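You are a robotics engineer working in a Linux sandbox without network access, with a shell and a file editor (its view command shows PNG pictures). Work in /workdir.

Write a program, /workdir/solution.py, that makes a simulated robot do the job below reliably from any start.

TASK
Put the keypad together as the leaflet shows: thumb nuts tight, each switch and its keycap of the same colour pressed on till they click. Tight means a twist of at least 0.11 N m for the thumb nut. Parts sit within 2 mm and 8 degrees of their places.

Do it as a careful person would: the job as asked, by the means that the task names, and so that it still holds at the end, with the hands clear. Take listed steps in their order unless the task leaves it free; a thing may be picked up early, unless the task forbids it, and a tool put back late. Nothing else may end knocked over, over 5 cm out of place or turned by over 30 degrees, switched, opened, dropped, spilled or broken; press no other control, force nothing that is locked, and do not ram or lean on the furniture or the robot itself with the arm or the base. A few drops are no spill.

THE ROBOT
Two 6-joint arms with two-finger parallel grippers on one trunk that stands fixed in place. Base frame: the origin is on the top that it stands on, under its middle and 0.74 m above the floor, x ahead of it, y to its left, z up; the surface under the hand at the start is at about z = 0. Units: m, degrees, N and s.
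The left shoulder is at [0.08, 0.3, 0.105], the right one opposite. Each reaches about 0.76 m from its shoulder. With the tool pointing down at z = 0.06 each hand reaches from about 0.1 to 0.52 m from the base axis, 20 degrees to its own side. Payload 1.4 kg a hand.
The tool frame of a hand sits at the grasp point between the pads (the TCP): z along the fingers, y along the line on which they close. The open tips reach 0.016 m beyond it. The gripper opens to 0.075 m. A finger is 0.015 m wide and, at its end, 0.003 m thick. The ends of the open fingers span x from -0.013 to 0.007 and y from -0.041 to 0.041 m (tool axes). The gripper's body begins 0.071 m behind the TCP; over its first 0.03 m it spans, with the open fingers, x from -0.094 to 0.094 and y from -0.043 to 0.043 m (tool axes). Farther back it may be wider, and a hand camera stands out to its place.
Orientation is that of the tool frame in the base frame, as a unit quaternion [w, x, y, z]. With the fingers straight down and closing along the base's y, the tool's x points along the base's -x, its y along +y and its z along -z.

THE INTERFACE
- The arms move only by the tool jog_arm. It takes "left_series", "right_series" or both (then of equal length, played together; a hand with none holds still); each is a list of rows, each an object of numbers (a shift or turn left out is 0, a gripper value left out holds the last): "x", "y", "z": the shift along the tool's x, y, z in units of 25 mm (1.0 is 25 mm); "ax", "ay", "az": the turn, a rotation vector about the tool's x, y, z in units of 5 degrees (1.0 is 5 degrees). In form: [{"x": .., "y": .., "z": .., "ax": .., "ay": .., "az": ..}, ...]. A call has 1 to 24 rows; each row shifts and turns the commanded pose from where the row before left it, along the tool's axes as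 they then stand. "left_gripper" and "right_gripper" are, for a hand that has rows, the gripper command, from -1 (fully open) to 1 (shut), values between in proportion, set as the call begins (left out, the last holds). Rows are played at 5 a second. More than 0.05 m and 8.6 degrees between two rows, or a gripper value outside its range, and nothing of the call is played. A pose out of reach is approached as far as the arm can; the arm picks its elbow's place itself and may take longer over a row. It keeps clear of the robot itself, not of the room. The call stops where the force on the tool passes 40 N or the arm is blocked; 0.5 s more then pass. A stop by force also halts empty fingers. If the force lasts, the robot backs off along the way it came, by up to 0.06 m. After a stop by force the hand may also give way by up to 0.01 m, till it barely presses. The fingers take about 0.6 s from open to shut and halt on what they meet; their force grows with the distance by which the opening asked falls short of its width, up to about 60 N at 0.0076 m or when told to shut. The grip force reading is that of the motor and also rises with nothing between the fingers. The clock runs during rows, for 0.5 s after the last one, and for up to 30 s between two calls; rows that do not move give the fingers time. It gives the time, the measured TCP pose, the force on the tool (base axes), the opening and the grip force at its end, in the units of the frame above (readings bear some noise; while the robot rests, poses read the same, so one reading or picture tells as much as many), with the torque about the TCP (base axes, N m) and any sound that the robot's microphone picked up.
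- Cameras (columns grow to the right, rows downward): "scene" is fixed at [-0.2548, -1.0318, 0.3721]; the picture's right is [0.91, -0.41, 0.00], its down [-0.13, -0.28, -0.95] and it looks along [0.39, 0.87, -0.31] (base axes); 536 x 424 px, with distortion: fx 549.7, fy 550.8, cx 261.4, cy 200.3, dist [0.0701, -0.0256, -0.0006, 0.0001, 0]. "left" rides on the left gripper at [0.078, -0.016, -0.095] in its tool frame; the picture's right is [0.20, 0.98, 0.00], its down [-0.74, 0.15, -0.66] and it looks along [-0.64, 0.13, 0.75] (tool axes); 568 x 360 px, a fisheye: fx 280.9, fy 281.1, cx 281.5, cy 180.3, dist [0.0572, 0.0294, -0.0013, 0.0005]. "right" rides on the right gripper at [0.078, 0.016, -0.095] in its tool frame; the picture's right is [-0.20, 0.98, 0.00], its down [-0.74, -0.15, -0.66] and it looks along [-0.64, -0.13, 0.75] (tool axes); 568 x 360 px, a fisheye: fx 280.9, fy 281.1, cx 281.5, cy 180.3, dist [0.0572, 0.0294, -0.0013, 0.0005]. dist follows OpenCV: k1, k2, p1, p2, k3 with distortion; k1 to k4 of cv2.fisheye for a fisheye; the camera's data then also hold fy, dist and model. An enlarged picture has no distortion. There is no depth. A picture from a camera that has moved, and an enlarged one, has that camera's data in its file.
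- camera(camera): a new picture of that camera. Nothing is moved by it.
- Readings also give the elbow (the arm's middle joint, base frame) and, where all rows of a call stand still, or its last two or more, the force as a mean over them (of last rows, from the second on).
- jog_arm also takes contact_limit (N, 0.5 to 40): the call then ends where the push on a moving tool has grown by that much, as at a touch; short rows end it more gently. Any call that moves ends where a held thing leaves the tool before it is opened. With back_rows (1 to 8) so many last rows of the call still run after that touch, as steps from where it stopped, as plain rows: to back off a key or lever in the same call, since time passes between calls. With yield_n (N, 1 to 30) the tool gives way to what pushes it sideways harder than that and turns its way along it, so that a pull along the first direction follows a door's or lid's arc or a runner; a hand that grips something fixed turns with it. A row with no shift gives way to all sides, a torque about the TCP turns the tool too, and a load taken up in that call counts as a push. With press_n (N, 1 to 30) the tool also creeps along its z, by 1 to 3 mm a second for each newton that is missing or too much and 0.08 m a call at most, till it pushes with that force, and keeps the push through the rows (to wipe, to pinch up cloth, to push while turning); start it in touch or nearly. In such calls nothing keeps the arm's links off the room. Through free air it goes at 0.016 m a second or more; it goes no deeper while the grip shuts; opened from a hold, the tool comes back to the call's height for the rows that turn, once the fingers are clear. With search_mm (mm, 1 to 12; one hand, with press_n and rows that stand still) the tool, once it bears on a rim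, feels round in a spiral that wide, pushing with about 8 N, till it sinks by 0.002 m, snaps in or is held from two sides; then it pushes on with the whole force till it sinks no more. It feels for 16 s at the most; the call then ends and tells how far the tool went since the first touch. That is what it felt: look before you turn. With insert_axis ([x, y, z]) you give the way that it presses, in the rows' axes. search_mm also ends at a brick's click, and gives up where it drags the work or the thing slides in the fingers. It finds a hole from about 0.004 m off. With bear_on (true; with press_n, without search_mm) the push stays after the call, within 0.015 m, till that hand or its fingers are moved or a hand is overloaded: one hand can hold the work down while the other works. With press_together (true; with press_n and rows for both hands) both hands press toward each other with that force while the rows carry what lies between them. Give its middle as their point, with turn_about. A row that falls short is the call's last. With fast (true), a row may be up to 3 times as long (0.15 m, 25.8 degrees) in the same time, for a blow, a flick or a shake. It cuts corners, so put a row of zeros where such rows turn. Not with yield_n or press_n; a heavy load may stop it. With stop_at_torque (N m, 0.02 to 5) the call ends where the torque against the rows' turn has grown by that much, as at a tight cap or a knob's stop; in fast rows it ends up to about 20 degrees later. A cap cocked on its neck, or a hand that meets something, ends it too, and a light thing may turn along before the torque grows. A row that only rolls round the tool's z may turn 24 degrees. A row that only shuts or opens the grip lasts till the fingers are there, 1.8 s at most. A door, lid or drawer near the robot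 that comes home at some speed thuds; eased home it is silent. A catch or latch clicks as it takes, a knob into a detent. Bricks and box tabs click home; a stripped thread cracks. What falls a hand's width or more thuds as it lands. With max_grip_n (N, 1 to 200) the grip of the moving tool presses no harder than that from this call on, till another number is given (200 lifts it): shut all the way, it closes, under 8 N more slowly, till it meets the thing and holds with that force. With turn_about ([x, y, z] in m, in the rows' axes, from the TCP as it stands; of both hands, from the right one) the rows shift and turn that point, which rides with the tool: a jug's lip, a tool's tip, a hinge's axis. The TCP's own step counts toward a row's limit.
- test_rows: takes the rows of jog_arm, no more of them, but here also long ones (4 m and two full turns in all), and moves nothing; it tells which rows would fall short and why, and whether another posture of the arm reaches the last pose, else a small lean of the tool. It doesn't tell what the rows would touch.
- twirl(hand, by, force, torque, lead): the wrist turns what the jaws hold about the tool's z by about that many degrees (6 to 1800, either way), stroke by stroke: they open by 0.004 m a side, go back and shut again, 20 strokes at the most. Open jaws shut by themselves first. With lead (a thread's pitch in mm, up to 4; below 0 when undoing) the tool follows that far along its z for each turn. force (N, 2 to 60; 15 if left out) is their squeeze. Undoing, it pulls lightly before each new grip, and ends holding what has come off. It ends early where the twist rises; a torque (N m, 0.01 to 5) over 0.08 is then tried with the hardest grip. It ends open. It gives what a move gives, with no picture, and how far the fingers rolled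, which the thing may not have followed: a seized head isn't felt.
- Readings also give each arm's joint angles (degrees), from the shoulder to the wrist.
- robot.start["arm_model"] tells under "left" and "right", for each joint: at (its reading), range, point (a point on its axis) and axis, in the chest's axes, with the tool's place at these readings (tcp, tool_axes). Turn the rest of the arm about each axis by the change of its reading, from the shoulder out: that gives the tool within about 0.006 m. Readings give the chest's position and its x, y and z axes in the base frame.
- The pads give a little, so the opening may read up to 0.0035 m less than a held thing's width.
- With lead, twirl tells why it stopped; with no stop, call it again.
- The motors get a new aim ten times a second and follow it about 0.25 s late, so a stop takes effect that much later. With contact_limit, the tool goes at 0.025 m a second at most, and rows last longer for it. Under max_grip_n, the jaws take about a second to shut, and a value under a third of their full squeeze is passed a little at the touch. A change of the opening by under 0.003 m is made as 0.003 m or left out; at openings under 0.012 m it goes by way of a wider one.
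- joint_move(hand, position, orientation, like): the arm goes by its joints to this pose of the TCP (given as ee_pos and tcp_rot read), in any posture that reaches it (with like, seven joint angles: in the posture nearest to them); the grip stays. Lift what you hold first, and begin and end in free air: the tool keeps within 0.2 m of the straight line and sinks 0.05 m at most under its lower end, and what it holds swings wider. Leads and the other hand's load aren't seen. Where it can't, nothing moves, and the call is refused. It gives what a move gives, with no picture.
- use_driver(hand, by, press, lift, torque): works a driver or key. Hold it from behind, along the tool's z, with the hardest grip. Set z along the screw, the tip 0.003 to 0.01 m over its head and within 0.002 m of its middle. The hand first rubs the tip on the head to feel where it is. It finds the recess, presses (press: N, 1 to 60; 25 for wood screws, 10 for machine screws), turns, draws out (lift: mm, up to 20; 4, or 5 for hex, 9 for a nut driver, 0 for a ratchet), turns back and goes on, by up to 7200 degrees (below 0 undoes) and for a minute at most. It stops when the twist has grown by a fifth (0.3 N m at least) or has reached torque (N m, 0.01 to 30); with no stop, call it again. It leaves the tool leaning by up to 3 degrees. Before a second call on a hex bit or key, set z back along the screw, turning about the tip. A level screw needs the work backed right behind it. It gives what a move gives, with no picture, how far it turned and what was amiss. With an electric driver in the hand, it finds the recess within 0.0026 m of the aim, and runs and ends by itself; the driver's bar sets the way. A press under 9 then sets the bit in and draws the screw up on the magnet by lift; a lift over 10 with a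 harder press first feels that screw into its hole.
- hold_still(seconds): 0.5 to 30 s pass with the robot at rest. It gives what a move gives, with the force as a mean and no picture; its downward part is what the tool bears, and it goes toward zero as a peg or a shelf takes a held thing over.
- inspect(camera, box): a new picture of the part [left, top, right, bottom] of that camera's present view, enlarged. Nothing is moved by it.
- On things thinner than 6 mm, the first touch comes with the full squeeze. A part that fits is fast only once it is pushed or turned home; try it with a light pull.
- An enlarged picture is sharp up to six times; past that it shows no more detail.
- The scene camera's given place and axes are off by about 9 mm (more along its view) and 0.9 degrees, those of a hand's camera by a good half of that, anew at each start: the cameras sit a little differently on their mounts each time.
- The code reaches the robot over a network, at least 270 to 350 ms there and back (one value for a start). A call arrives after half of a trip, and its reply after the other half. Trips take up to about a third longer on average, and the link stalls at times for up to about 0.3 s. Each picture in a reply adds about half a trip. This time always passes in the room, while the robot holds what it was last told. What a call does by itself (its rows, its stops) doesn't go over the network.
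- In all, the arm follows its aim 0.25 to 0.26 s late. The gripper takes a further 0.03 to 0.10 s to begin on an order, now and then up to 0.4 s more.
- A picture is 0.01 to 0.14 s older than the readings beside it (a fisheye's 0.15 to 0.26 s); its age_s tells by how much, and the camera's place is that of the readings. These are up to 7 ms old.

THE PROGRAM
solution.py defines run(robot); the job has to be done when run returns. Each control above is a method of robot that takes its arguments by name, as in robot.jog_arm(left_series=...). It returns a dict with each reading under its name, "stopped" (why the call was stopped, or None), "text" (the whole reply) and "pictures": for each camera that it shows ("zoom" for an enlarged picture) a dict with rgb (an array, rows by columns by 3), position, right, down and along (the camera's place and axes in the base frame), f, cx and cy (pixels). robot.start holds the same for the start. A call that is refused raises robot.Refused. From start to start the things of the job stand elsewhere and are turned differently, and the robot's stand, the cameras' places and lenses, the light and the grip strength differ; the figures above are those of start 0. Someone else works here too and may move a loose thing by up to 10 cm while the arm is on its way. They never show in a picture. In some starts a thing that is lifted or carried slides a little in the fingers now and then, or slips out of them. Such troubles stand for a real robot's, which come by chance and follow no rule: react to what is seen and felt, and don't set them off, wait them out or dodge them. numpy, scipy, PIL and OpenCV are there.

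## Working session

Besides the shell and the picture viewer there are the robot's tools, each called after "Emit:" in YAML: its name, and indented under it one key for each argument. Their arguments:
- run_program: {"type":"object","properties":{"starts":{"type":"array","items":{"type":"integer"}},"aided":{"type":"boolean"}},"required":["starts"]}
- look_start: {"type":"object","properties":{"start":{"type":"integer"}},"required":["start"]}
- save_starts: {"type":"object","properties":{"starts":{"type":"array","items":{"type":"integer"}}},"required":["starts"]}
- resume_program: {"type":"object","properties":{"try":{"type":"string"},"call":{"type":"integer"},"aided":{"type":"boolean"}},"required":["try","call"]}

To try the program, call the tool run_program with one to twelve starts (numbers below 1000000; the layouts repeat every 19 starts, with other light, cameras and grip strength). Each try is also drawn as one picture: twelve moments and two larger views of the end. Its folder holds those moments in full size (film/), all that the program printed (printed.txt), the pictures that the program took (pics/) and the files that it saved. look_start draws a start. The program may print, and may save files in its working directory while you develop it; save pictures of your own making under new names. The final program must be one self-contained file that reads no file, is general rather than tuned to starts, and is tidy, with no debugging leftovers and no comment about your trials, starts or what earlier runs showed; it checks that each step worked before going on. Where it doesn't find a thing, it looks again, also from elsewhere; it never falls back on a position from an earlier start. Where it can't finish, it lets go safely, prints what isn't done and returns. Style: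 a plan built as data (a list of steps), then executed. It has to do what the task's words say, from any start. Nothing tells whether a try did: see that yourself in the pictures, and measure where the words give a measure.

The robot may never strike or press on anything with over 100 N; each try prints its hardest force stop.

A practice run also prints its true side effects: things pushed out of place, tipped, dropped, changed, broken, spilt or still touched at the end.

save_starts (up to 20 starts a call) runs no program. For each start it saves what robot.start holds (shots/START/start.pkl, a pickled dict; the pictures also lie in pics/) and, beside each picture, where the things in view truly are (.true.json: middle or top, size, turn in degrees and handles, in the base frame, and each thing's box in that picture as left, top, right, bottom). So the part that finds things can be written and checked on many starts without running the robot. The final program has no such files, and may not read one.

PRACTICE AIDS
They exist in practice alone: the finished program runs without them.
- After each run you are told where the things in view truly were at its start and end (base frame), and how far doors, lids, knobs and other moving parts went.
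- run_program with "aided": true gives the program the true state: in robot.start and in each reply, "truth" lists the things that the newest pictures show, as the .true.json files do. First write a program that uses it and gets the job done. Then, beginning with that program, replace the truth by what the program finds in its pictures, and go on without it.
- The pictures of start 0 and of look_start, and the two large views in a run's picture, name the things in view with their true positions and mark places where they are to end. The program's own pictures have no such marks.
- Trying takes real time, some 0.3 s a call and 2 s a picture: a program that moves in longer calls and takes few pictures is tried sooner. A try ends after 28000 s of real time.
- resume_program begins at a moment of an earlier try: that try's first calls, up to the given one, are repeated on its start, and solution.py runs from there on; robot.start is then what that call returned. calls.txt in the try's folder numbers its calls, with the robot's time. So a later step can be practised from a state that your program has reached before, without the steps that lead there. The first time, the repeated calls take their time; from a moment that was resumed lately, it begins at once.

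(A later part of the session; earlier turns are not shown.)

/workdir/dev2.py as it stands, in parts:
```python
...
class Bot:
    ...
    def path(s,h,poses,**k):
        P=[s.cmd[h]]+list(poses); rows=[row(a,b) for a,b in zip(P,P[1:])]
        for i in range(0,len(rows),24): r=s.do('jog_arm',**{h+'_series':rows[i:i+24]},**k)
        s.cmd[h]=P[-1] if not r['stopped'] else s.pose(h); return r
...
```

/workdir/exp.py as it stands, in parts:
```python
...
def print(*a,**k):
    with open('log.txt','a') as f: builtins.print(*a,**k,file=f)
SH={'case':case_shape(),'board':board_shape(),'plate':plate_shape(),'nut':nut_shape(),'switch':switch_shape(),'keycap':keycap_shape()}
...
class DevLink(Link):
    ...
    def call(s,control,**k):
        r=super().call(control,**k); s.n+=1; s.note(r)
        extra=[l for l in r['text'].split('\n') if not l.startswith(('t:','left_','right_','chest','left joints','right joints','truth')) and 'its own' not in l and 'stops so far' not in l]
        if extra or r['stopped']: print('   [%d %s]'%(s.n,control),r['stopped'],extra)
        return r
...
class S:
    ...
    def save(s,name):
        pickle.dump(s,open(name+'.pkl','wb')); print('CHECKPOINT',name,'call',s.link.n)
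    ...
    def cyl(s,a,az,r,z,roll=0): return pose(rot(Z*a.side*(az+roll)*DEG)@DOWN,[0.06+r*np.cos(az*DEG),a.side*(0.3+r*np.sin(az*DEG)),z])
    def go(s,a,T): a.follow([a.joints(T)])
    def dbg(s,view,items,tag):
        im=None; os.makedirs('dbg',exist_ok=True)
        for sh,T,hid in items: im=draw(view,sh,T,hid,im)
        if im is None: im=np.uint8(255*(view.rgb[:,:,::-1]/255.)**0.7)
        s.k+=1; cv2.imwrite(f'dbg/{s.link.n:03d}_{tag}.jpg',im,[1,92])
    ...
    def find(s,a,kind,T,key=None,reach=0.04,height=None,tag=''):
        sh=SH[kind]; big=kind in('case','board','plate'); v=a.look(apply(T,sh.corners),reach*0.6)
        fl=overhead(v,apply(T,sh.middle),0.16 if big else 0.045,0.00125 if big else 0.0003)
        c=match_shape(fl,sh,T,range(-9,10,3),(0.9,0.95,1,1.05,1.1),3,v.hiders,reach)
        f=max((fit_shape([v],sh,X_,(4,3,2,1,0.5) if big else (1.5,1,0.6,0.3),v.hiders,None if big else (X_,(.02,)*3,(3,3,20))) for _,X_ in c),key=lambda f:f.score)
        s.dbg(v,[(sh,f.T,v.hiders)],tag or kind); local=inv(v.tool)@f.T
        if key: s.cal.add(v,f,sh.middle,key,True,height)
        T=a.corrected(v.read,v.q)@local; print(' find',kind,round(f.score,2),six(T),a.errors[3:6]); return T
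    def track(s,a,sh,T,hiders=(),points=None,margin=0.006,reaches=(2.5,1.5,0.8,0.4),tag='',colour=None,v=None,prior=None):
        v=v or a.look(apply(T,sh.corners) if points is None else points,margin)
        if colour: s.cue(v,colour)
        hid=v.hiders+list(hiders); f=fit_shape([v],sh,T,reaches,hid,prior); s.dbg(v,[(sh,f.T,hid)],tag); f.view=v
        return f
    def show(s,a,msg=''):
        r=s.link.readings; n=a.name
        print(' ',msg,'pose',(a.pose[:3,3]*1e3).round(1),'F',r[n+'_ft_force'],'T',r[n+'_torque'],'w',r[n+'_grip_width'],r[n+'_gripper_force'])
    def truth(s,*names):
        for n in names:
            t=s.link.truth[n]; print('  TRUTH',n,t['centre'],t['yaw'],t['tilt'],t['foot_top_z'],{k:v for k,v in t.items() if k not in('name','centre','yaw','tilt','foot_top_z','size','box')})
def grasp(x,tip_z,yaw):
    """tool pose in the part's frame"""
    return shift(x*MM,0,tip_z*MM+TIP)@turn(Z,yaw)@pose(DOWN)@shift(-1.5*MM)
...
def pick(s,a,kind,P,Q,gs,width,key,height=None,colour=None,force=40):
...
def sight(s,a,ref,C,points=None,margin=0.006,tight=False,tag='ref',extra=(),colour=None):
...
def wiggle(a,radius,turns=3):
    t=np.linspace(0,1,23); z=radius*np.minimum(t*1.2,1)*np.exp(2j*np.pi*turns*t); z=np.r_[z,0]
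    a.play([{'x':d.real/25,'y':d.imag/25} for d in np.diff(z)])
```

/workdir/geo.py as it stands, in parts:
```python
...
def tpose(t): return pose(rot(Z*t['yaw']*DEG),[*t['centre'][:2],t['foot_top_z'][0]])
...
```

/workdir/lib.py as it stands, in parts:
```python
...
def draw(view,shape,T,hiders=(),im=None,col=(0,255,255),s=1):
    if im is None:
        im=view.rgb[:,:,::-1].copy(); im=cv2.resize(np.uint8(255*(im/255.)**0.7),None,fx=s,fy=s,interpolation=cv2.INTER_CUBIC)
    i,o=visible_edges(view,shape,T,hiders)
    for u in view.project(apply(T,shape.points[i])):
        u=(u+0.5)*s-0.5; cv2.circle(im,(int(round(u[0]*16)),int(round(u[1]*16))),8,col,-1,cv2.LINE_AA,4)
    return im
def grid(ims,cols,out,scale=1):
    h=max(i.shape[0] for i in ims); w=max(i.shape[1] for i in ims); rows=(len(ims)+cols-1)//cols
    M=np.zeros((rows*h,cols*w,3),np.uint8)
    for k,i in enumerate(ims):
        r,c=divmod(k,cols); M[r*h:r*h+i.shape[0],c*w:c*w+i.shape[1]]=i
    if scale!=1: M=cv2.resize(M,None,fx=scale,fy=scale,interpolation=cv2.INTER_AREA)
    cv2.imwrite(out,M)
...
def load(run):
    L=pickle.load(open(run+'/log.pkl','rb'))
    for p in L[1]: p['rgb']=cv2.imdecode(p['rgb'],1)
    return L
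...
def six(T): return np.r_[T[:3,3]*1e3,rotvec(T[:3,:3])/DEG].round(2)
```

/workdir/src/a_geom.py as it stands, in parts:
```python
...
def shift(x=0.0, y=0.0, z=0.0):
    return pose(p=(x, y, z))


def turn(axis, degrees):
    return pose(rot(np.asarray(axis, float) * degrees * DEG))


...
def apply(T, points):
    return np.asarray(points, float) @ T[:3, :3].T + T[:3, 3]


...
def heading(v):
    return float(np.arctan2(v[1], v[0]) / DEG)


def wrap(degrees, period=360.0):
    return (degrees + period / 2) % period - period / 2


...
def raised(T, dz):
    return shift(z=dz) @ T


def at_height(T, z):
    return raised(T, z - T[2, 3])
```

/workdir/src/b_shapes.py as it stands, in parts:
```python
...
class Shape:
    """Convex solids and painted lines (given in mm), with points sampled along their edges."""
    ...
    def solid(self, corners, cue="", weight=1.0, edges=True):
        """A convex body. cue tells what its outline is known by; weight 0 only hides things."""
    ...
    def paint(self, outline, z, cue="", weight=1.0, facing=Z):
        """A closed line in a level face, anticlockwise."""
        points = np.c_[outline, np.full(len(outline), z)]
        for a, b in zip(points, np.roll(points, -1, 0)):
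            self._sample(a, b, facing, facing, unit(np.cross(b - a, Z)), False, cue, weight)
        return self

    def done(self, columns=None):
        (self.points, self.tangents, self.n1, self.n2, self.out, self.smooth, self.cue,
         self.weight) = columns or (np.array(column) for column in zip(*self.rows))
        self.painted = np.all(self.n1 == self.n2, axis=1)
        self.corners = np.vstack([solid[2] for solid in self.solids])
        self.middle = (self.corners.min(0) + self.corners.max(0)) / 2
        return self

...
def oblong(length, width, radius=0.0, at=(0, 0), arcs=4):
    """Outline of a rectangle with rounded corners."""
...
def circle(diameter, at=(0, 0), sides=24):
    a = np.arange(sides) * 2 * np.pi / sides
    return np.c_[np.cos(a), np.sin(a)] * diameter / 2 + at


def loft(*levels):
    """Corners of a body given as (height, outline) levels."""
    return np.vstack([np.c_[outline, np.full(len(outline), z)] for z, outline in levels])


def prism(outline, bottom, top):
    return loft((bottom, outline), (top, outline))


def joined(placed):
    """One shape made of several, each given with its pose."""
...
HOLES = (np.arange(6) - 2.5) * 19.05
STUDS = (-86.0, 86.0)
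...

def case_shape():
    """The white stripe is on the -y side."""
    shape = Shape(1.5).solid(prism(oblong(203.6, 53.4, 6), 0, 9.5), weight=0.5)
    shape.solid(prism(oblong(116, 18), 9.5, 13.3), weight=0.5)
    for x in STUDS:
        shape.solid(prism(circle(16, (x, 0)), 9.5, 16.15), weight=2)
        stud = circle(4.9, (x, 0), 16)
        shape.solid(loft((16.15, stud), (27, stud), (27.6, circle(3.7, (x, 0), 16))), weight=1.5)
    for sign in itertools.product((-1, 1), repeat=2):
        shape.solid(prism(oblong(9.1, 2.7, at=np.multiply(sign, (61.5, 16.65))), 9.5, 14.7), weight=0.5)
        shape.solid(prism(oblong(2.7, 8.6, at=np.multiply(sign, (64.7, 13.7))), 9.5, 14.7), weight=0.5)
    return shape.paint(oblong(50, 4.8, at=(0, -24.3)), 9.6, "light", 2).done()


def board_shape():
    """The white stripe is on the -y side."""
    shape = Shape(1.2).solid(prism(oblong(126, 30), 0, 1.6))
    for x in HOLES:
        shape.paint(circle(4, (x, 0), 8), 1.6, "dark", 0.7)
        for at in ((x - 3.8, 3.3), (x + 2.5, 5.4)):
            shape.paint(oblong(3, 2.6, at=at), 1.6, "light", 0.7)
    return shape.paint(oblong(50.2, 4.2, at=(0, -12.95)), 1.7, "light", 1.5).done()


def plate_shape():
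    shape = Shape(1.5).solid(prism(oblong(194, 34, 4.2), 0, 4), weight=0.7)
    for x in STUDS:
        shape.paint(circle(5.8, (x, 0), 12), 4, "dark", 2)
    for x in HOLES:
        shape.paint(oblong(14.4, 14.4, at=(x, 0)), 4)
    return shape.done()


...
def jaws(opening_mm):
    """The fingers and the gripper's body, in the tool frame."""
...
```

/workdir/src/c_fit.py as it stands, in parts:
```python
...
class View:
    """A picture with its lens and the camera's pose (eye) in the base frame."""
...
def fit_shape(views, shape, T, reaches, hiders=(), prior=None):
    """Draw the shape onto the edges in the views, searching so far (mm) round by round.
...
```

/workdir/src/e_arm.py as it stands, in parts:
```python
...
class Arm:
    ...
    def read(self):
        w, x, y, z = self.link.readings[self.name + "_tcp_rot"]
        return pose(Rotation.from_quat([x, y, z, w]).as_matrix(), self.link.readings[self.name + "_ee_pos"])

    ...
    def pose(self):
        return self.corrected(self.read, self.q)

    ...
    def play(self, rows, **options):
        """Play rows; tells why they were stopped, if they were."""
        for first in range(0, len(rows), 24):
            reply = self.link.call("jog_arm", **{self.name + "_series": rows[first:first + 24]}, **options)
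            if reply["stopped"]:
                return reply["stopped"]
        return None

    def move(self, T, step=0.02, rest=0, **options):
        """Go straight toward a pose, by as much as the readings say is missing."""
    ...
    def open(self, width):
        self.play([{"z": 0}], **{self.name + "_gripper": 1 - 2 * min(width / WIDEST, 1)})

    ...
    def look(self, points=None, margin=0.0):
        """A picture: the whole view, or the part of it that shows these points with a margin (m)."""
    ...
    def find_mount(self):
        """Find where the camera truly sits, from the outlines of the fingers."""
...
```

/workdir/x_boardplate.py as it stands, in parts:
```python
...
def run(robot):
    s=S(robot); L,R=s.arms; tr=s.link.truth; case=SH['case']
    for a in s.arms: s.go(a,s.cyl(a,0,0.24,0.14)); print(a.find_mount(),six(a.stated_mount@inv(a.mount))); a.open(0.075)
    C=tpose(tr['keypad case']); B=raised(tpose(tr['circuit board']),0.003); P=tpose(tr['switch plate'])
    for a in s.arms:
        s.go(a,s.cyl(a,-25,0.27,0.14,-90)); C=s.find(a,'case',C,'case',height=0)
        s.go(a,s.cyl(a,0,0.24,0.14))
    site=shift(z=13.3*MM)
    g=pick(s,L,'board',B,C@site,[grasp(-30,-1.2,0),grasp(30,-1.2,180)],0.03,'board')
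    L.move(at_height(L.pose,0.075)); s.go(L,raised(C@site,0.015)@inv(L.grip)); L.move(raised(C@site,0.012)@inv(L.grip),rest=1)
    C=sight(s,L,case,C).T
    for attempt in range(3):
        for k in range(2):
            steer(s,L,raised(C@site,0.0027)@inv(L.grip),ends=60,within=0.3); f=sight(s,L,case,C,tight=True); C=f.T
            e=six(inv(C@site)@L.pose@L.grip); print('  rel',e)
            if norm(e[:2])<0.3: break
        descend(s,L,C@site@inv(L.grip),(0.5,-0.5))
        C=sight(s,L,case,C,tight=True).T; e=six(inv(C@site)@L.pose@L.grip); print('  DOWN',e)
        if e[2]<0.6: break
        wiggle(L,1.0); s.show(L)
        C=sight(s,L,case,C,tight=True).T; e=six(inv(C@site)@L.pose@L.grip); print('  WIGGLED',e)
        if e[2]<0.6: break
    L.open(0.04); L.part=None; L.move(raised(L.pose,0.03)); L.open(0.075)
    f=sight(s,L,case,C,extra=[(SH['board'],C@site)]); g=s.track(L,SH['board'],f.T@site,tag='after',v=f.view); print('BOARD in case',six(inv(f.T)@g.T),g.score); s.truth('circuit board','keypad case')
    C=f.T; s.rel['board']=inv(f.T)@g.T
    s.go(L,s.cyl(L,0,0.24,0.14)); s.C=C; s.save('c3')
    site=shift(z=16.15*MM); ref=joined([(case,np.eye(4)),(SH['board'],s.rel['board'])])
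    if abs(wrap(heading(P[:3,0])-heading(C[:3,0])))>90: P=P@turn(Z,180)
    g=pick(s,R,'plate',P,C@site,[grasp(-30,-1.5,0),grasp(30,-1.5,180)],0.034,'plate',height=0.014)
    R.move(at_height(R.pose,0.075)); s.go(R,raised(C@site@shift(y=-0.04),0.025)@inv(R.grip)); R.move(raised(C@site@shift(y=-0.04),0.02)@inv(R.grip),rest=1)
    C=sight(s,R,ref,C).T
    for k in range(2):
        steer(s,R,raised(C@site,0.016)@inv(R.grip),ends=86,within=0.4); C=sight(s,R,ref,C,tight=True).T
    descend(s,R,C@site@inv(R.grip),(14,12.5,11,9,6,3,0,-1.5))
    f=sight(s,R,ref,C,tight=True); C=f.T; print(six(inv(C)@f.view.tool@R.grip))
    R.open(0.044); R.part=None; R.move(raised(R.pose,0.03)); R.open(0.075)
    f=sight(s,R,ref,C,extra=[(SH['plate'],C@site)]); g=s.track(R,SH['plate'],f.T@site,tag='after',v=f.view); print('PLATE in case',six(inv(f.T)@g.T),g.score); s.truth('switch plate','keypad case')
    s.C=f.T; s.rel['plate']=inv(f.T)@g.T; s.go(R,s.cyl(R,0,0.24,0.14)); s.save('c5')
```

```bash
cd /workdir && cat > t12.py <<'E'
from lib import *
log=pickle.load(open('runs/016_start10/views.pkl','rb'))
P=dict(L=203.6,W=53.4,rad=6,z0=1.9,z1=11.4,boss=16,stud=4.9,sx=86,top=29.5,gz=16.6,gx=66.05,gy=18,gi=15.3,gxi=63.35,gl=56.95,gw=9.4,sL=50,sy0=26.7,sy1=21.9,
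 bL=126,bW=30,bz=15,bx=0,by=0,tL=50.2,ty0=15.05,ty1=10.85,p1x=-3.8,p1y=3.3,p2x=2.5,p2y=5.4,pw=3,ph=2.6,hole=4,pz=1.6)
def rect(x0,x1,y0,y1): return oblong(abs(x1-x0),abs(y1-y0),at=((x0+x1)/2,(y0+y1)/2))
def build(p):
    g=type('g',(),p)
    c=Shape(1.5).solid(prism(oblong(g.L,g.W,g.rad),g.z0,g.z1),weight=0.5)
    for x in (-g.sx,g.sx):
        c.solid(prism(circle(g.boss,(x,0)),g.z1,18),weight=2); st=circle(g.stud,(x,0),16)
        c.solid(loft((18,st),(g.top-0.6,st),(g.top,circle(g.stud-1.2,(x,0),16))),weight=1.5)
    for a,b in itertools.product((-1,1),repeat=2):
        c.solid(prism(rect(a*g.gl,a*g.gx,b*g.gi,b*g.gy),g.z1,g.gz),weight=.5); c.solid(prism(rect(a*g.gxi,a*g.gx,b*g.gw,b*g.gy),g.z1,g.gz),weight=.5)
    c.paint(rect(-g.sL/2,g.sL/2,-g.sy0,-g.sy1),g.z1+0.1,'light',2).done()
    b=Shape(1.2).solid(prism(oblong(g.bL,g.bW),0,1.6))
    for x in HOLES:
        b.paint(circle(g.hole,(x,0),8),1.6,'dark',0.7)
        for at in((x+g.p1x,g.p1y),(x+g.p2x,g.p2y)): b.paint(oblong(g.pw,g.ph,at=at),g.pz,'light',0.7)
    b.paint(rect(-g.tL/2,g.tL/2,-g.ty0,-g.ty1),1.7,'light',1.5).done()
    return c,b,shift(g.bx*MM,g.by*MM,g.bz*MM)
views=[]
c,b,site=build(P); sh=joined([(c,np.eye(4)),(b,site)])
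for rgb,f,cc,eye,tool,C in log:
    v=View(dict(rgb=rgb,f=f[0],cx=cc[0],cy=cc[1]),eye); v.hiders=[(jaws(75),tool)]; C=raised(C,-1.9*MM)
    f=max((fit_shape([v],sh,C@shift(x*MM,y*MM),(4,3,2,1,0.5),v.hiders) for x in(-3,0,3) for y in (-3,0,3)),key=lambda f:f.score); v.T=f.T; views.append(v)
def report():
    c,b,site=build(P); ims=[]
    for v in views:
        f=fit_shape([v],c,v.T,(1,0.5,0.4),v.hiders+[(b,v.T@site)]); g=fit_shape([v],b,v.T@site,(1,0.5,0.4),v.hiders+[(c,f.T)])
        print(round(f.score,2),round(g.score,2),six(inv(f.T)@g.T))
report()
def total(p,keep=False):
    c,b,site=build(p); sh=joined([(c,np.eye(4)),(b,site)]); t=0
    for v in views:
        f=fit_shape([v],sh,v.T,(0.5,),v.hiders); t+=f.score
        if keep: v.T=f.T
    return t/len(views)
for rnd in range(2):
    for k in P:
        if k=='sx': continue
        d=0.6 if k in('L','rad','z0','sL','tL','bL') else 0.3
        xs=np.array([-d,-d/2,0,d/2,d]); ys=[total({**P,k:P[k]+x}) for x in xs]; q=np.polyfit(xs,ys,2)
        P[k]=round(P[k]+float(np.clip(-q[1]/2/q[0],-d,d) if q[0]<0 else xs[np.argmax(ys)]),2); t=total(P,True)
    print(t,P,flush=True)
report()
c,b,site=build(P); sh=joined([(c,np.eye(4)),(b,site)])
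grid([draw(v,sh,v.T,v.hiders,s=1.5) for v in views[:2]],2,'v/a.png')
E
time python3 t12.py
```

```text
0.82 0.88 [-0.21 -0.08 15.87 -0.08  0.24  0.04]
0.82 0.88 [-0.63 -0.18 16.65 -0.56  0.4   0.08]
0.81 0.86 [-0.02 -0.04 15.46  1.1  -0.06 -0.13]
0.8 0.88 [-0.02 -0.06 15.54  0.97 -0.29 -0.21]
0.8 0.84 [-0.11 -0.04 15.48  1.07 -0.13 -0.15]
0.79 0.87 [-0.1   0.03 15.45  1.11 -0.13 -0.11]
0.79 0.87 [-0.1   0.01 15.54  1.   -0.17 -0.11]
0.79 0.89 [ 0.14 -0.31 16.64  1.21 -0.77 -0.23]
0.79 0.85 [-0.03 -0.12 14.85 -1.67 -0.48  0.19]
0.81 0.87 [-0.05  0.5  16.82 -2.13  0.97 -0.25]
0.8 0.86 [-0.02  0.06 15.35  0.88 -0.08 -0.07]
0.77 0.85 [ 0.03 -0.04 15.18 -1.23  0.22 -0.06]
0.8466502819734143 {'L': 203.16, 'W': 53.21, 'rad': 5.45, 'z0': 1.3, 'z1': 11.13, 'boss': 15.98, 'stud': 4.9, 'sx': 86, 'top': 29.36, 'gz': 16.3, 'gx': 66.13, 'gy': 17.99, 'gi': 15.0, 'gxi': 63.05, 'gl': 57.25, 'gw': 9.29, 'sL': 50.21, 'sy0': 26.4, 'sy1': 22.02, 'bL': 126.11, 'bW': 30.01, 'bz': 15.25, 'bx': -0.05, 'by': 0.05, 'tL': 50.33, 'ty0': 15.18, 'ty1': 10.88, 'p1x': -4.02, 'p1y': 3.26, 'p2x': 2.51, 'p2y': 5.28, 'pw': 3.3, 'ph': 2.75, 'hole': 4.23, 'pz': 1.8}
0.8495684972844812 {'L': 202.86, 'W': 53.11, 'rad': 4.85, 'z0': 0.7, 'z1': 11.23, 'boss': 16.01, 'stud': 4.93, 'sx': 86, 'top': 29.58, 'gz': 16.32, 'gx': 66.14, 'gy': 18.02, 'gi': 14.86, 'gxi': 62.99, 'gl': 57.33, 'gw': 9.32, 'sL': 50.24, 'sy0': 26.43, 'sy1': 22.02, 'bL': 126.09, 'bW': 30.03, 'bz': 15.3, 'bx': -0.05, 'by': 0.09, 'tL': 50.34, 'ty0': 15.2, 'ty1': 10.9, 'p1x': -4.02, 'p1y': 3.2, 'p2x': 2.5, 'p2y': 5.24, 'pw': 3.29, 'ph': 2.77, 'hole': 4.22, 'pz': 1.83}
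0.85 0.89 [ 0.03  0.11 14.99 -0.81 -0.13 -0.04]
0.88 0.88 [-0.31  0.06 16.04 -0.29  0.33 -0.03]
0.82 0.87 [-0.    0.04 15.27  0.28  0.08 -0.05]
0.82 0.89 [ 0.01  0.07 15.22  0.11 -0.02 -0.08]
0.8 0.85 [-0.04  0.13 15.18  0.51 -0.04 -0.1 ]
0.81 0.89 [-0.06  0.1  15.2   0.23 -0.09 -0.07]
0.83 0.89 [-0.13  0.09 15.21  0.46 -0.1  -0.06]
0.83 0.9 [ 0.05 -0.   15.7   0.08 -0.28 -0.04]
0.79 0.85 [-0.03  0.11 15.13 -0.86 -0.16  0.07]
0.85 0.88 [-0.11  0.34 15.93 -1.41  0.42 -0.12]
0.84 0.87 [-0.03  0.07 15.25  0.24 -0.01 -0.04]
0.78 0.86 [-0.06  0.13 15.21 -0.68  0.07 -0.04]
real	1m20.284s
user	1m19.799s
sys	0m0.116s
```

View /workdir/v/a.png

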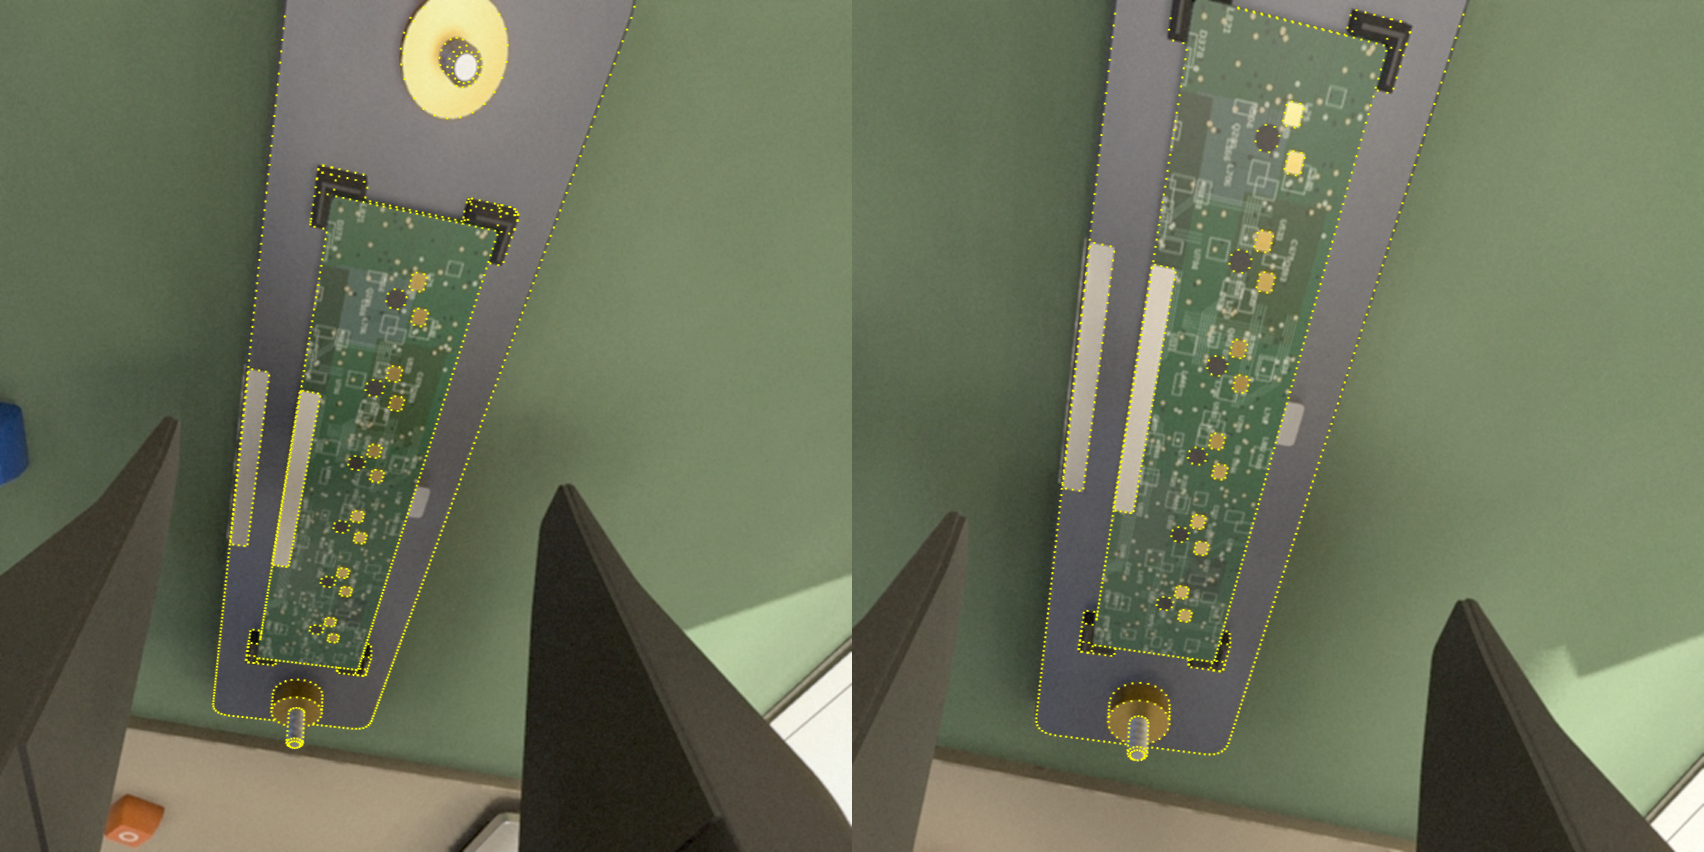

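```bash
cd /workdir && python3 - <<'E'
s=open('t12.py').read()
i=s.index("P=dict("); j=s.index("def rect")
s=s[:i]+"P={'L': 204, 'W': 54, 'rad': 5, 'z0': 0.5, 'z1': 12, 'ch':1.2,'cz':1.2,'boss': 16, 'stud': 4.93, 'sx': 86, 'top': 29.6, 'gz': 16.3, 'gx': 66.14, 'gy': 18.02, 'gi': 14.9, 'gxi': 63, 'gl': 57.3, 'gw': 9.3, 'sL': 50.24, 'sy0': 26.43, 'sy1': 22.02, 'sz':12.1,'bL': 126.09, 'bW': 30.03, 'bz': 15.1, 'bx': -0.05, 'by': 0.09, 'tL': 50.34, 'ty0': 15.2, 'ty1': 10.9, 'p1x': -4.02, 'p1y': 3.2, 'p2x': 2.5, 'p2y': 5.24, 'pw': 3.29, 'ph': 2.77, 'hole': 4.22, 'pz': 1.83}\n"+s[j:]
s=s.replace("prism(oblong(g.L,g.W,g.rad),g.z0,g.z1),weight=0.5","loft((g.z0,oblong(g.L,g.W,g.rad)),(g.z1-g.cz,oblong(g.L,g.W,g.rad)),(g.z1,oblong(g.L-2*g.ch,g.W-2*g.ch,g.rad-g.ch))),weight=0.7,edges=False").replace("g.z1+0.1,'light'","g.sz,'light'")
s=s.replace("if k=='sx': continue","if k not in('L','W','rad','z0','z1','ch','cz','sz','sy0','sy1','bz','gz','top'): continue").replace("range(2):","range(3):").replace("report()\ndef total","def total")
open('t12.py','w').write(s)
E
python3 t12.py | tail -13
```

```text
0.8416814664754614 {'L': 203.63, 'W': 53.55, 'rad': 5.3, 'z0': 0.73, 'z1': 11.53, 'ch': 0.68, 'cz': 0.42, 'boss': 16, 'stud': 4.93, 'sx': 86, 'top': 29.84, 'gz': 16.57, 'gx': 66.14, 'gy': 18.02, 'gi': 14.9, 'gxi': 63, 'gl': 57.3, 'gw': 9.3, 'sL': 50.24, 'sy0': 26.45, 'sy1': 22.03, 'sz': 11.64, 'bL': 126.09, 'bW': 30.03, 'bz': 15.5, 'bx': -0.05, 'by': 0.09, 'tL': 50.34, 'ty0': 15.2, 'ty1': 10.9, 'p1x': -4.02, 'p1y': 3.2, 'p2x': 2.5, 'p2y': 5.24, 'pw': 3.29, 'ph': 2.77, 'hole': 4.22, 'pz': 1.83}
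0.84 0.89 [-0.04  0.05 15.46 -0.6   0.02 -0.01]
0.85 0.88 [-0.19  0.02 15.63 -0.83 -0.   -0.01]
0.79 0.87 [-0.04  0.14 15.34  0.29 -0.19 -0.17]
0.79 0.89 [ 0.09  0.01 15.69 -0.28  0.18  0.01]
0.79 0.86 [-0.04  0.12 15.41  0.3  -0.06 -0.1 ]
0.77 0.89 [-0.03  0.11 15.4   0.09 -0.03 -0.04]
0.81 0.89 [-0.12  0.14 15.27  0.32  0.03  0.01]
0.83 0.9 [-0.06  0.02 15.71  1.07 -0.29 -0.09]
0.81 0.85 [-0.02  0.   14.99 -1.31 -0.38  0.15]
0.82 0.88 [-0.13  0.29 16.06 -1.61  0.38 -0.08]
0.82 0.87 [-0.02  0.11 15.34 -0.07 -0.1  -0.09]
0.8 0.85 [-0.04  0.06 15.14 -1.21  0.18 -0.06]
```

```bash
cd /workdir && python3 - <<'E'
s=open('src/b_shapes.py').read()
i=s.index("def case_shape"); j=s.index("def plate_shape")
s=s[:i]+'''def case_shape():
    """The white stripe is on the -y side."""
    shape = Shape(1.5).solid(prism(oblong(203, 53.15, 5), 0.8, 11.3), weight=0.5)
    shape.solid(prism(oblong(116, 18), 11.3, 15.1), weight=0.5)
    for x in STUDS:
        shape.solid(prism(circle(16, (x, 0)), 11.3, 18), weight=2)
        stud = circle(4.93, (x, 0), 16)
        shape.solid(loft((18, stud), (29, stud), (29.6, circle(3.7, (x, 0), 16))), weight=1.5)
    for sign in itertools.product((-1, 1), repeat=2):
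        shape.solid(prism(oblong(8.8, 3, at=np.multiply(sign, (61.7, 16.5))), 11.3, 16.4), weight=0.5)
        shape.solid(prism(oblong(3, 8.7, at=np.multiply(sign, (64.6, 13.65))), 11.3, 16.4), weight=0.5)
    return shape.paint(oblong(50.2, 4.4, at=(0, -24.2)), 11.4, "light", 2).done()


def board_shape():
    """The white stripe is on the -y side."""
    shape = Shape(1.2).solid(prism(oblong(126.1, 30), 0, 1.6))
    for x in HOLES:
        shape.paint(circle(4.2, (x, 0), 8), 1.6, "dark", 0.7)
        for at in ((x - 4, 3.2), (x + 2.5, 5.25)):
            shape.paint(oblong(3.3, 2.75, at=at), 1.8, "light", 0.7)
    return shape.paint(oblong(50.3, 4.3, at=(0, -13.05)), 1.7, "light", 1.5).done()


'''+s[j:]
open('src/b_shapes.py','w').write(s)
s=open('exp.py').read()
s+='''def push(a,world,**k):
    d=a.read[:3,:3].T@np.asarray(world,float)/0.025; return a.play([dict(zip('xyz',d.tolist())),{'z':0}],**k)
def rel(a,G): return six(inv(G)@a.pose@a.grip)
def align(s,a,ref,C,site,lift,within=0.5,ends=0,points=None,margin=0.006,colour=None,tries=5):
    for k in range(tries):
        for j in range(3):
            a.move(raised(C@site,lift*MM)@inv(a.grip),rest=1); e=rel(a,C@site)
            if np.hypot(e[0],abs(e[1])+abs(e[5])*DEG*ends)<within and abs(e[2]-lift)<0.8: break
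        C=sight(s,a,ref,C,points=points,margin=margin,colour=colour).T; e=rel(a,C@site); print('  rel',e)
        if np.hypot(e[0],abs(e[1])+abs(e[5])*DEG*ends)<within*1.3 and abs(e[2]-lift)<1: break
    return C
def sink(s,a,G,step=1.5,lag=2.0,floor=-1):
    z0=rel(a,G)[2]; sent=0; wig=0
    while True:
        push(a,-step*MM*Z); sent+=step; e=rel(a,G); behind=sent-(z0-e[2]); print('  sink',e,'lag %.1f'%behind,s.link.readings[a.name+'_ft_force'])
        while behind>lag and e[2]>0.8 and wig<3:
            wig+=1; wiggle(a,0.6+0.6*wig); e=rel(a,G); behind=sent-(z0-e[2]); print('  wiggled',e,'lag %.1f'%behind,s.link.readings[a.name+'_ft_force'])
        if behind>lag or e[2]<floor: return e,behind
'''
open('exp.py','w').write(s)
E
cat > solution.py <<'E'
import sys; sys.path.insert(0,'/workdir')
from exp import *
from exp import print
def run(robot):
    s=S(robot); L,R=s.arms; tr=s.link.truth; case=SH['case']
    for a in s.arms: s.go(a,s.cyl(a,0,0.24,0.14)); print(a.find_mount(),six(a.stated_mount@inv(a.mount))); a.open(0.075)
    C=tpose(tr['keypad case']); B=raised(tpose(tr['circuit board']),0.003); P=tpose(tr['switch plate'])
    for a in s.arms:
        s.go(a,s.cyl(a,-25,0.27,0.14,-90)); C=s.find(a,'case',C,'case',height=0)
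        s.go(a,s.cyl(a,0,0.24,0.14))
    site=shift(z=15.25*MM)
    g=pick(s,L,'board',B,C@site,[grasp(-30,-1.2,0),grasp(30,-1.2,180)],0.03,'board',height=0.014)
    L.move(at_height(L.pose,0.075)); s.go(L,raised(C@site,0.015)@inv(L.grip)); L.move(raised(C@site,0.012)@inv(L.grip),rest=1)
    C=sight(s,L,case,C).T; C=align(s,L,case,C,site,3.2,ends=60,within=0.6)
    e,lag=sink(s,L,C@site); push(L,(lag-0.5)*MM*Z)
    L.open(0.04); L.part=None; L.move(raised(L.pose,0.03)); L.open(0.075)
    f=sight(s,L,case,C,extra=[(SH['board'],C@site)]); g=s.track(L,SH['board'],f.T@site,tag='after',v=f.view); print('BOARD in case',six(inv(f.T)@g.T),g.score); s.truth('circuit board','keypad case')
    C=f.T; s.rel['board']=site
    s.go(L,s.cyl(L,0,0.24,0.14))
    site=shift(z=18*MM); ref=joined([(case,np.eye(4)),(SH['board'],s.rel['board'])])
    if abs(wrap(heading(P[:3,0])-heading(C[:3,0])))>90: P=P@turn(Z,180)
    g=pick(s,R,'plate',P,C@site,[grasp(-30,-1.5,0),grasp(30,-1.5,180)],0.034,'plate',height=0.014)
    R.move(at_height(R.pose,0.075)); s.go(R,raised(C@site@shift(y=-0.04),0.025)@inv(R.grip)); R.move(raised(C@site@shift(y=-0.04),0.02)@inv(R.grip),rest=1)
    C=sight(s,R,ref,C).T; C=align(s,R,ref,C,site,14.5,ends=86,within=0.7)
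    e,lag=sink(s,R,C@site); push(R,(lag-0.5)*MM*Z)
    R.open(0.044); R.part=None; R.move(raised(R.pose,0.03)); R.open(0.075)
    f=sight(s,R,ref,C,extra=[(SH['plate'],C@site)]); g=s.track(R,SH['plate'],f.T@site,tag='after',v=f.view); print('PLATE in case',six(inv(f.T)@g.T),g.score); s.truth('switch plate','keypad case')
    s.C=C=f.T; s.rel['plate']=site; s.go(R,s.cyl(R,0,0.24,0.14)); s.save('c5')
    ref=joined([(case,np.eye(4)),(SH['plate'],site)])
    N=min((tpose(t) for n,t in tr.items() if n.startswith('nut')),key=lambda T:-T[1,3]); N=pose(C[:3,:3],N[:3,3])
    site=shift(-86*MM,0,22*MM); a=L
    g=pick(s,a,'nut',N,C@site,[grasp(0,4,y) for y in range(0,360,30)],0.018,'nut0',height=0,colour='brass',force=25)
    a.move(at_height(a.pose,0.075)); s.go(a,raised(C@site,0.025)@inv(a.grip))
    C=sight(s,a,ref,C,colour='brass').T; C=align(s,a,ref,C,site,10,colour='brass'); s.C=C; s.save('c6')
    e,lag=sink(s,a,C@site); sight(s,a,ref,C,colour='brass'); s.save('c7')
    for k in range(4):
        r=s.link.call('twirl',hand=a.name,by=720,force=15,lead=0.8); s.show(a,'twirled'); print(rel(a,C@site),a.q)
        v=a.look(apply(C,ref.corners),0.006); s.dbg(v,[],'tw'); s.truth('keypad case',*[n for n in tr if n.startswith('nut')])
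E
```

```text
(no output)
```

Emit:
run_program:
  starts: [2]
  aided: true

```text
start 2: the program ran to its end; ended at 394 s after 155 calls; force stops 0; side effects: keys plate is still touched; keys nut0 is still touched; picture: runs/017_start2/film.png
truly, at the start (base frame, m): keypad case middle [0.3, 0.07, 0.015], turned -90.0 degrees; circuit board middle [0.397, 0.344, 0.013], turned -95.0 degrees; switch plate middle [0.347, -0.177, 0.016], turned -92.0 degrees; thumb nut middle [0.249, 0.201, 0.006], turned -30.0 degrees; thumb nut middle [0.364, -0.013, 0.006], turned -152.0 degrees; orange switch middle [0.449, 0.172, 0.008], turned -173.0 degrees; yellow switch middle [0.159, 0.279, 0.006], turned -13.0 degrees; green switch middle [0.39, 0.436, 0.014], turned -4.0 degrees; blue switch middle [0.29, 0.214, 0.008], turned -134.0 degrees; purple switch middle [0.107, 0.112, 0.008], turned -5.0 degrees; red keycap middle [0.432, -0.024, 0.006], turned 157.0 degrees; orange keycap middle [0.338, -0.312, 0.006], turned 57.0 degrees; yellow keycap middle [0.244, 0.037, 0.006], turned -173.0 degrees; green keycap middle [0.202, -0.254, 0.012], turned -58.0 degrees; blue keycap middle [0.132, -0.122, 0.01], turned 120.0 degrees; purple keycap middle [0.166, -0.017, 0.006], turned 84.0 degrees
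truly, at the end (base frame, m): keypad case middle [0.299, 0.069, 0.016], turned -89.0 degrees; circuit board middle [0.301, 0.069, 0.015], turned -89.0 degrees; switch plate middle [0.3, 0.069, 0.021], turned -89.0 degrees; thumb nut middle [0.299, 0.155, 0.033], turned -174.0 degrees; thumb nut middle [0.364, -0.013, 0.006], turned -152.0 degrees; orange switch middle [0.449, 0.172, 0.008], turned -173.0 degrees; yellow switch middle [0.159, 0.279, 0.006], turned -13.0 degrees; green switch middle [0.39, 0.436, 0.014], turned -4.0 degrees; blue switch middle [0.29, 0.214, 0.008], turned -134.0 degrees; purple switch middle [0.107, 0.112, 0.008], turned -5.0 degrees; red keycap middle [0.432, -0.024, 0.006], turned 157.0 degrees; orange keycap middle [0.338, -0.312, 0.006], turned 57.0 degrees; yellow keycap middle [0.244, 0.037, 0.006], turned -173.0 degrees; green keycap middle [0.202, -0.254, 0.012], turned -58.0 degrees; blue keycap middle [0.132, -0.122, 0.01], turned 120.0 degrees; purple keycap middle [0.166, -0.017, 0.006], turned 84.0 degrees
```

```bash
cd /workdir && grep -v -E "^  err|find case|True|(down|shut|up) pose" runs/017_start2/log.txt | cut -c1-330
```

```text
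 find board 0.9 [395.73 344.43  14.25  -0.09   0.11 -95.25] [-0.24  0.13 -0.47]
 pre 0.9 [395.54 344.14  14.3    0.01   0.13 -95.33]
 held 0.89 [ 1.17 -0.22 -0.28  0.13 -0.18 -0.31]
 sight 0.82 n487 dC [-0.32  1.34  0.39 -0.11 -0.42 -0.47] held 0.86 [-0.02 -0.02 -0.05 -0.02 -0.01  0.08] creep 0.0
 sight 0.84 n505 dC [-0.8   0.45 -0.27 -0.06 -0.06  0.1 ] held 0.86 [ 0.    0.06 -0.01 -0.01 -0.05  0.05] creep 0.0
  rel [ 0.85 -0.75  2.55  0.14  0.09 -0.15]
 sight 0.84 n503 dC [-0.28  0.26  0.3  -0.07  0.07  0.04] held 0.86 [ 0.01  0.   -0.01 -0.02 -0.03  0.02] creep 0.0
  rel [-0.09 -0.26  2.67 -0.13 -0.01  0.16]
  sink [-0.16  0.27  2.65  0.04 -0.17  0.32] lag 1.5 [-0.3, 0.3, -0.2]
  sink [ 0.34  0.4   1.6   0.12 -0.25  0.31] lag 1.9 [-0.1, -1.1, 0.6]
  sink [ 0.34  0.4   1.6   0.12 -0.25  0.31] lag 3.4 [0.0, 0.5, 2.1]
  wiggled [-0.07 -0.29  1.    0.12 -0.25  0.15] lag 2.8 [-1.0, 1.4, 0.8]
  wiggled [-0.27 -0.23  0.9  -0.05 -0.25  0.15] lag 2.7 [-1.2, 0.9, 0.4]
  wiggled [-0.05 -0.3   0.84  0.04 -0.33  0.15] lag 2.7 [0.3, 0.1, 1.3]
 sight 0.87 n637 dC [ 0.54 -0.7  -0.21 -0.1  -0.03 -0.17]  creep 0.0
BOARD in case [-0.39 -0.04 15.83  0.01  0.25  0.28] 0.8885647079534597
  TRUTH circuit board [0.302, 0.07, 0.014] -90.0 0 [0.012, 0.017] {}
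  TRUTH keypad case [0.3, 0.07, 0.015] -90.0 0 [0.0, 0.03] {}
 find plate 0.88 [ 347.15 -177.09   12.95    0.13    0.64  -92.  ] [ 3.17 -0.67 -0.87]
 pre 0.85 [ 347.48 -177.84   13.16   -0.24    1.11  -92.31]
 held 0.78 [-0.23  0.13  0.19 -0.01 -0.39  0.1 ]
 sight 0.81 n551 dC [ 1.39 -1.58  0.74 -0.03 -0.14  0.47] held 0.81 [-0.   -0.02 -0.02  0.07  0.02  0.1 ] creep 0.0
 sight 0.85 n146 dC [-0.92  0.22 -1.91 -0.04  0.32  0.02] held 0.84 [-0.01  0.01 -0.    0.06  0.03 -0.  ] creep 0.0
  rel [ 0.3  -1.15 13.7   0.   -0.59  0.12]
 sight 0.70 n157 dC [ 0.69 -0.2  -2.41 -0.04  0.15 -0.12] held 0.86 [ 0.04 -0.04  0.06  0.07  0.    0.01] creep 0.0
  rel [-0.62 -0.69 16.97 -0.13 -0.01  0.16]
 sight 0.77 n146 dC [-0.52  0.76 -3.6  -0.09  0.35 -0.05] held 0.85 [-0.03  0.03 -0.02  0.08  0.06 -0.02] creep 0.0
  rel [-0.24 -1.57 18.86  0.28 -0.06  0.11]
 sight 0.78 n145 dC [ 0.06  0.9  -0.47 -0.01  0.05  0.04] held 0.84 [ 0.01  0.02 -0.1   0.08 -0.25 -0.  ] creep 0.0
  rel [-0.17 -1.48 18.56  0.36 -0.19  0.07]
 sight 0.57 n153 dC [ 0.2   0.06 -0.07  0.02 -0.07 -0.  ] held 0.47 [ 0.21 -0.23 -0.2  -0.03 -0.17  0.07] creep 0.0
  rel [ 0.17 -0.64 14.61 -0.07  0.13 -0.18]
  sink [ 0.17 -0.54 14.41 -0.07  0.13 -0.18] lag 1.3 [-0.2, 2.5, 5.5]
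  sink [ 0.06 -0.58 14.4   0.01  0.21 -0.1 ] lag 2.8 [0.3, 2.5, 6.4]
  wiggled [-0.04  0.68  7.18 -0.49  0.23  0.21] lag -4.4 [-1.6, -1.0, 0.8]
  sink [-0.21  0.18  6.65 -0.49  0.23  0.21] lag -3.5 [0.3, -0.5, 5.6]
  sink [-0.12  0.48  6.75 -0.49  0.23  0.21] lag -1.9 [0.2, 0.4, 4.3]
  sink [-0.12  0.48  6.65 -0.49  0.23  0.21] lag -0.5 [-0.2, 1.5, 6.6]
  sink [-0.02  0.68  6.55 -0.49  0.23  0.21] lag 0.9 [0.3, 2.0, 5.5]
  sink [-0.05  0.64  6.43 -0.25  0.47  0.21] lag 2.3 [-1.3, 0.4, 5.8]
  wiggled [-0.24  0.24  6.34 -0.33  0.54  0.21] lag 2.2 [-0.7, 1.2, 5.8]
  wiggled [ 0.11  0.76  6.42 -0.09  0.79  0.22] lag 2.3 [-1.9, -2.1, 3.7]
 sight 0.57 n376 dC [ 0.39 -0.61  1.63 -0.11  0.01  0.  ]  creep 0.0
PLATE in case [-0.41  1.39 18.53  6.64  1.23 -0.26] 0.5080223756722622
  TRUTH switch plate [0.3, 0.07, 0.02] -90.0 0 [0.018, 0.022] {}
  TRUTH keypad case [0.3, 0.07, 0.015] -90.0 0 [0.0, 0.03] {}
CHECKPOINT c5 call 104
 find nut 0.66 [248.67 200.61   0.48  -0.11   0.05 -86.9 ] [-0.34  0.1  -0.51]
 pre 0.68 [248.13 200.98   0.89  -0.14  -0.14 -87.26]
 held 0.68 [ 0.21  0.37 -0.73 -0.15  0.17 -1.88]
 sight 0.66 n1041 dC [-1.18 -0.83  2.61 -0.95  0.03 -0.06] held 0.85 [-0.01 -0.01 -0.05 -0.02  0.02 -0.  ] creep 0.0
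 sight 0.85 n988 dC [-0.95 -1.21  3.77  0.19 -0.34 -0.02] held 0.84 [ 0.02 -0.   -0.03 -0.02  0.03 -0.  ] creep 0.0
  rel [1.6  2.6  7.65 0.29 0.17 0.08]
 sight 0.85 n987 dC [ 0.21 -0.08  0.01  0.09  0.01 -0.01] held 0.84 [ 0.06 -0.01 -0.01 -0.    0.    0.  ] creep 0.0
  rel [-0.75 -2.1  10.68 -0.4   0.07  0.08]
 sight 0.85 n989 dC [ 0.63  0.13  0.47  0.02 -0.08 -0.1 ] held 0.84 [-0.03  0.03  0.01 -0.    0.02  0.  ] creep 0.0
  rel [-0.84 -0.69  9.01  0.17  0.27 -0.04]
 sight 0.85 n990 dC [-0.8   0.49 -0.5   0.01  0.01  0.18] held 0.85 [-0.04  0.01 -0.04 -0.01  0.   -0.  ] creep 0.0
  rel [ 0.42 -0.4  10.26 -0.04 -0.05 -0.11]
CHECKPOINT c6 call 137
  sink [ 0.76 -0.07  9.87  0.04 -0.19 -0.11] lag 1.1 [0.6, -0.9, -0.5]
  sink [ 1.27  0.33  9.28  0.26 -0.24 -0.23] lag 2.0 [-0.6, 0.0, 0.6]
  wiggled [ 0.71 -0.82  7.94 -0.04 -0.05 -0.11] lag 0.7 [-0.5, 0.0, -0.4]
  sink [ 1.01 -0.62  7.85 -0.04 -0.05 -0.11] lag 2.1 [-1.3, 0.6, 0.3]
  wiggled [ 0.4  -0.69  5.83 -0.15 -0.03 -0.11] lag 0.1 [-0.7, 0.0, -0.3]
  sink [ 0.9  -0.15  5.65 -0.04 -0.05 -0.11] lag 1.4 [-0.4, 0.1, 1.1]
  sink [ 0.69 -0.31  4.45 -0.04 -0.05 -0.11] lag 1.7 [-1.0, -0.3, 1.0]
  sink [ 0.79 -0.08  4.36  0.07 -0.08 -0.11] lag 3.1 [0.4, 0.2, 1.4]
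  wiggled [ 0.8  -0.25  4.36  0.18 -0.1  -0.11] lag 3.1 [-0.8, 0.4, 0.2]
 sight 0.86 n973 dC [ 0.55 -0.39 -0.   -0.09 -0.06 -0.15] held 0.85 [ 0.03 -0.03  0.    0.03  0.02 -0.  ] creep 0.0
CHECKPOINT c7 call 147
   [148 twirl] None ['fingers rolled: 102.0', 'strokes: 4']
  twirled pose [300.4 154.7  42. ] F [0.8, -0.9, -0.4] T [-0.03, -0.05, -0.06] w 0.0745 0.1
[   1.05    1.     -1.23    0.82    0.22 -112.72] [  38.6    3.2  120.5   57.3   88.3 -102.1]
  TRUTH keypad case [0.3, 0.07, 0.015] -90.0 0 [0.0, 0.03] {}
  TRUTH nut0 [0.25, 0.2, 0.03] -30.0 0 [0.023, 0.036] {}
  TRUTH nut1 [0.364, -0.013, 0.006] -152.0 0 [0.0, 0.012] {}
  TRUTH nut2 [0.249, 0.201, 0.06] -30.0 0 [0.054, 0.066] {}
  TRUTH nut3 [0.3, 0.156, 0.032] -134.0 0 [0.026, 0.038] {}
   [150 twirl] the grip shut on nothing ['fingers rolled: 0.0', 'strokes: 0', 'stopped: the grip shut on nothing']
  twirled pose [310.  167.7  38.3] F [0.4, 1.7, 0.1] T [-0.02, -0.05, 0.0] w 0.017 3.1
[ -13.62   11.07   -4.61   -1.46    4.44 -102.8 ] [ 38.    6.2 119.1  56.9  92.4 -92.9]
  TRUTH keypad case [0.297, 0.069, 0.015] -88.0 0 [0.0, 0.03] {}
  TRUTH nut0 [0.25, 0.2, 0.03] -30.0 0 [0.023, 0.036] {}
  TRUTH nut1 [0.364, -0.013, 0.006] -152.0 0 [0.0, 0.012] {}
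  TRUTH nut2 [0.249, 0.201, 0.06] -30.0 0 [0.054, 0.066] {}
  TRUTH nut3 [0.295, 0.155, 0.032] -162.0 0 [0.026, 0.038] {}
   [152 twirl] the grip shut on nothing ['fingers rolled: 0.0', 'strokes: 0', 'stopped: the grip shut on nothing']
  twirled pose [305.8 172.   33.1] F [-0.1, -0.4, 1.3] T [-0.07, -0.1, -0.15] w 0.0225 13.4
[-17.8    5.63  -9.94  -1.89   2.46 -73.04] [ 35.9  11.1 114.5  57.9  90.7 -65.2]
  TRUTH keypad case [0.299, 0.069, 0.015] -89.0 1 [0.0, 0.031] {}
  TRUTH nut0 [0.25, 0.2, 0.03] -30.0 0 [0.023, 0.036] {}
  TRUTH nut1 [0.364, -0.013, 0.006] -152.0 0 [0.0, 0.012] {}
  TRUTH nut2 [0.249, 0.201, 0.06] -30.0 0 [0.054, 0.066] {}
  TRUTH nut3 [0.298, 0.155, 0.033] -171.0 1 [0.026, 0.039] {}
   [154 twirl] the jaws are shut, and hold nothing ['fingers rolled: 0.0', 'strokes: 0', 'stopped: the jaws are shut, and hold nothing']
  twirled pose [306.5 172.2  33.9] F [0.0, 0.0, 1.8] T [-0.09, -0.08, -0.14] w 0.0215 16.1
[-18.05   6.52  -9.1   -1.7    2.8  -73.61] [ 36.   10.9 114.6  57.8  91.  -65.7]
  TRUTH keypad case [0.299, 0.069, 0.016] -89.0 2 [0.0, 0.032] {}
  TRUTH nut0 [0.25, 0.2, 0.03] -30.0 0 [0.023, 0.036] {}
  TRUTH nut1 [0.364, -0.013, 0.006] -152.0 0 [0.0, 0.012] {}
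  TRUTH nut2 [0.249, 0.201, 0.06] -30.0 0 [0.054, 0.066] {}
  TRUTH nut3 [0.298, 0.155, 0.033] -173.0 2 [0.027, 0.039] {}
```

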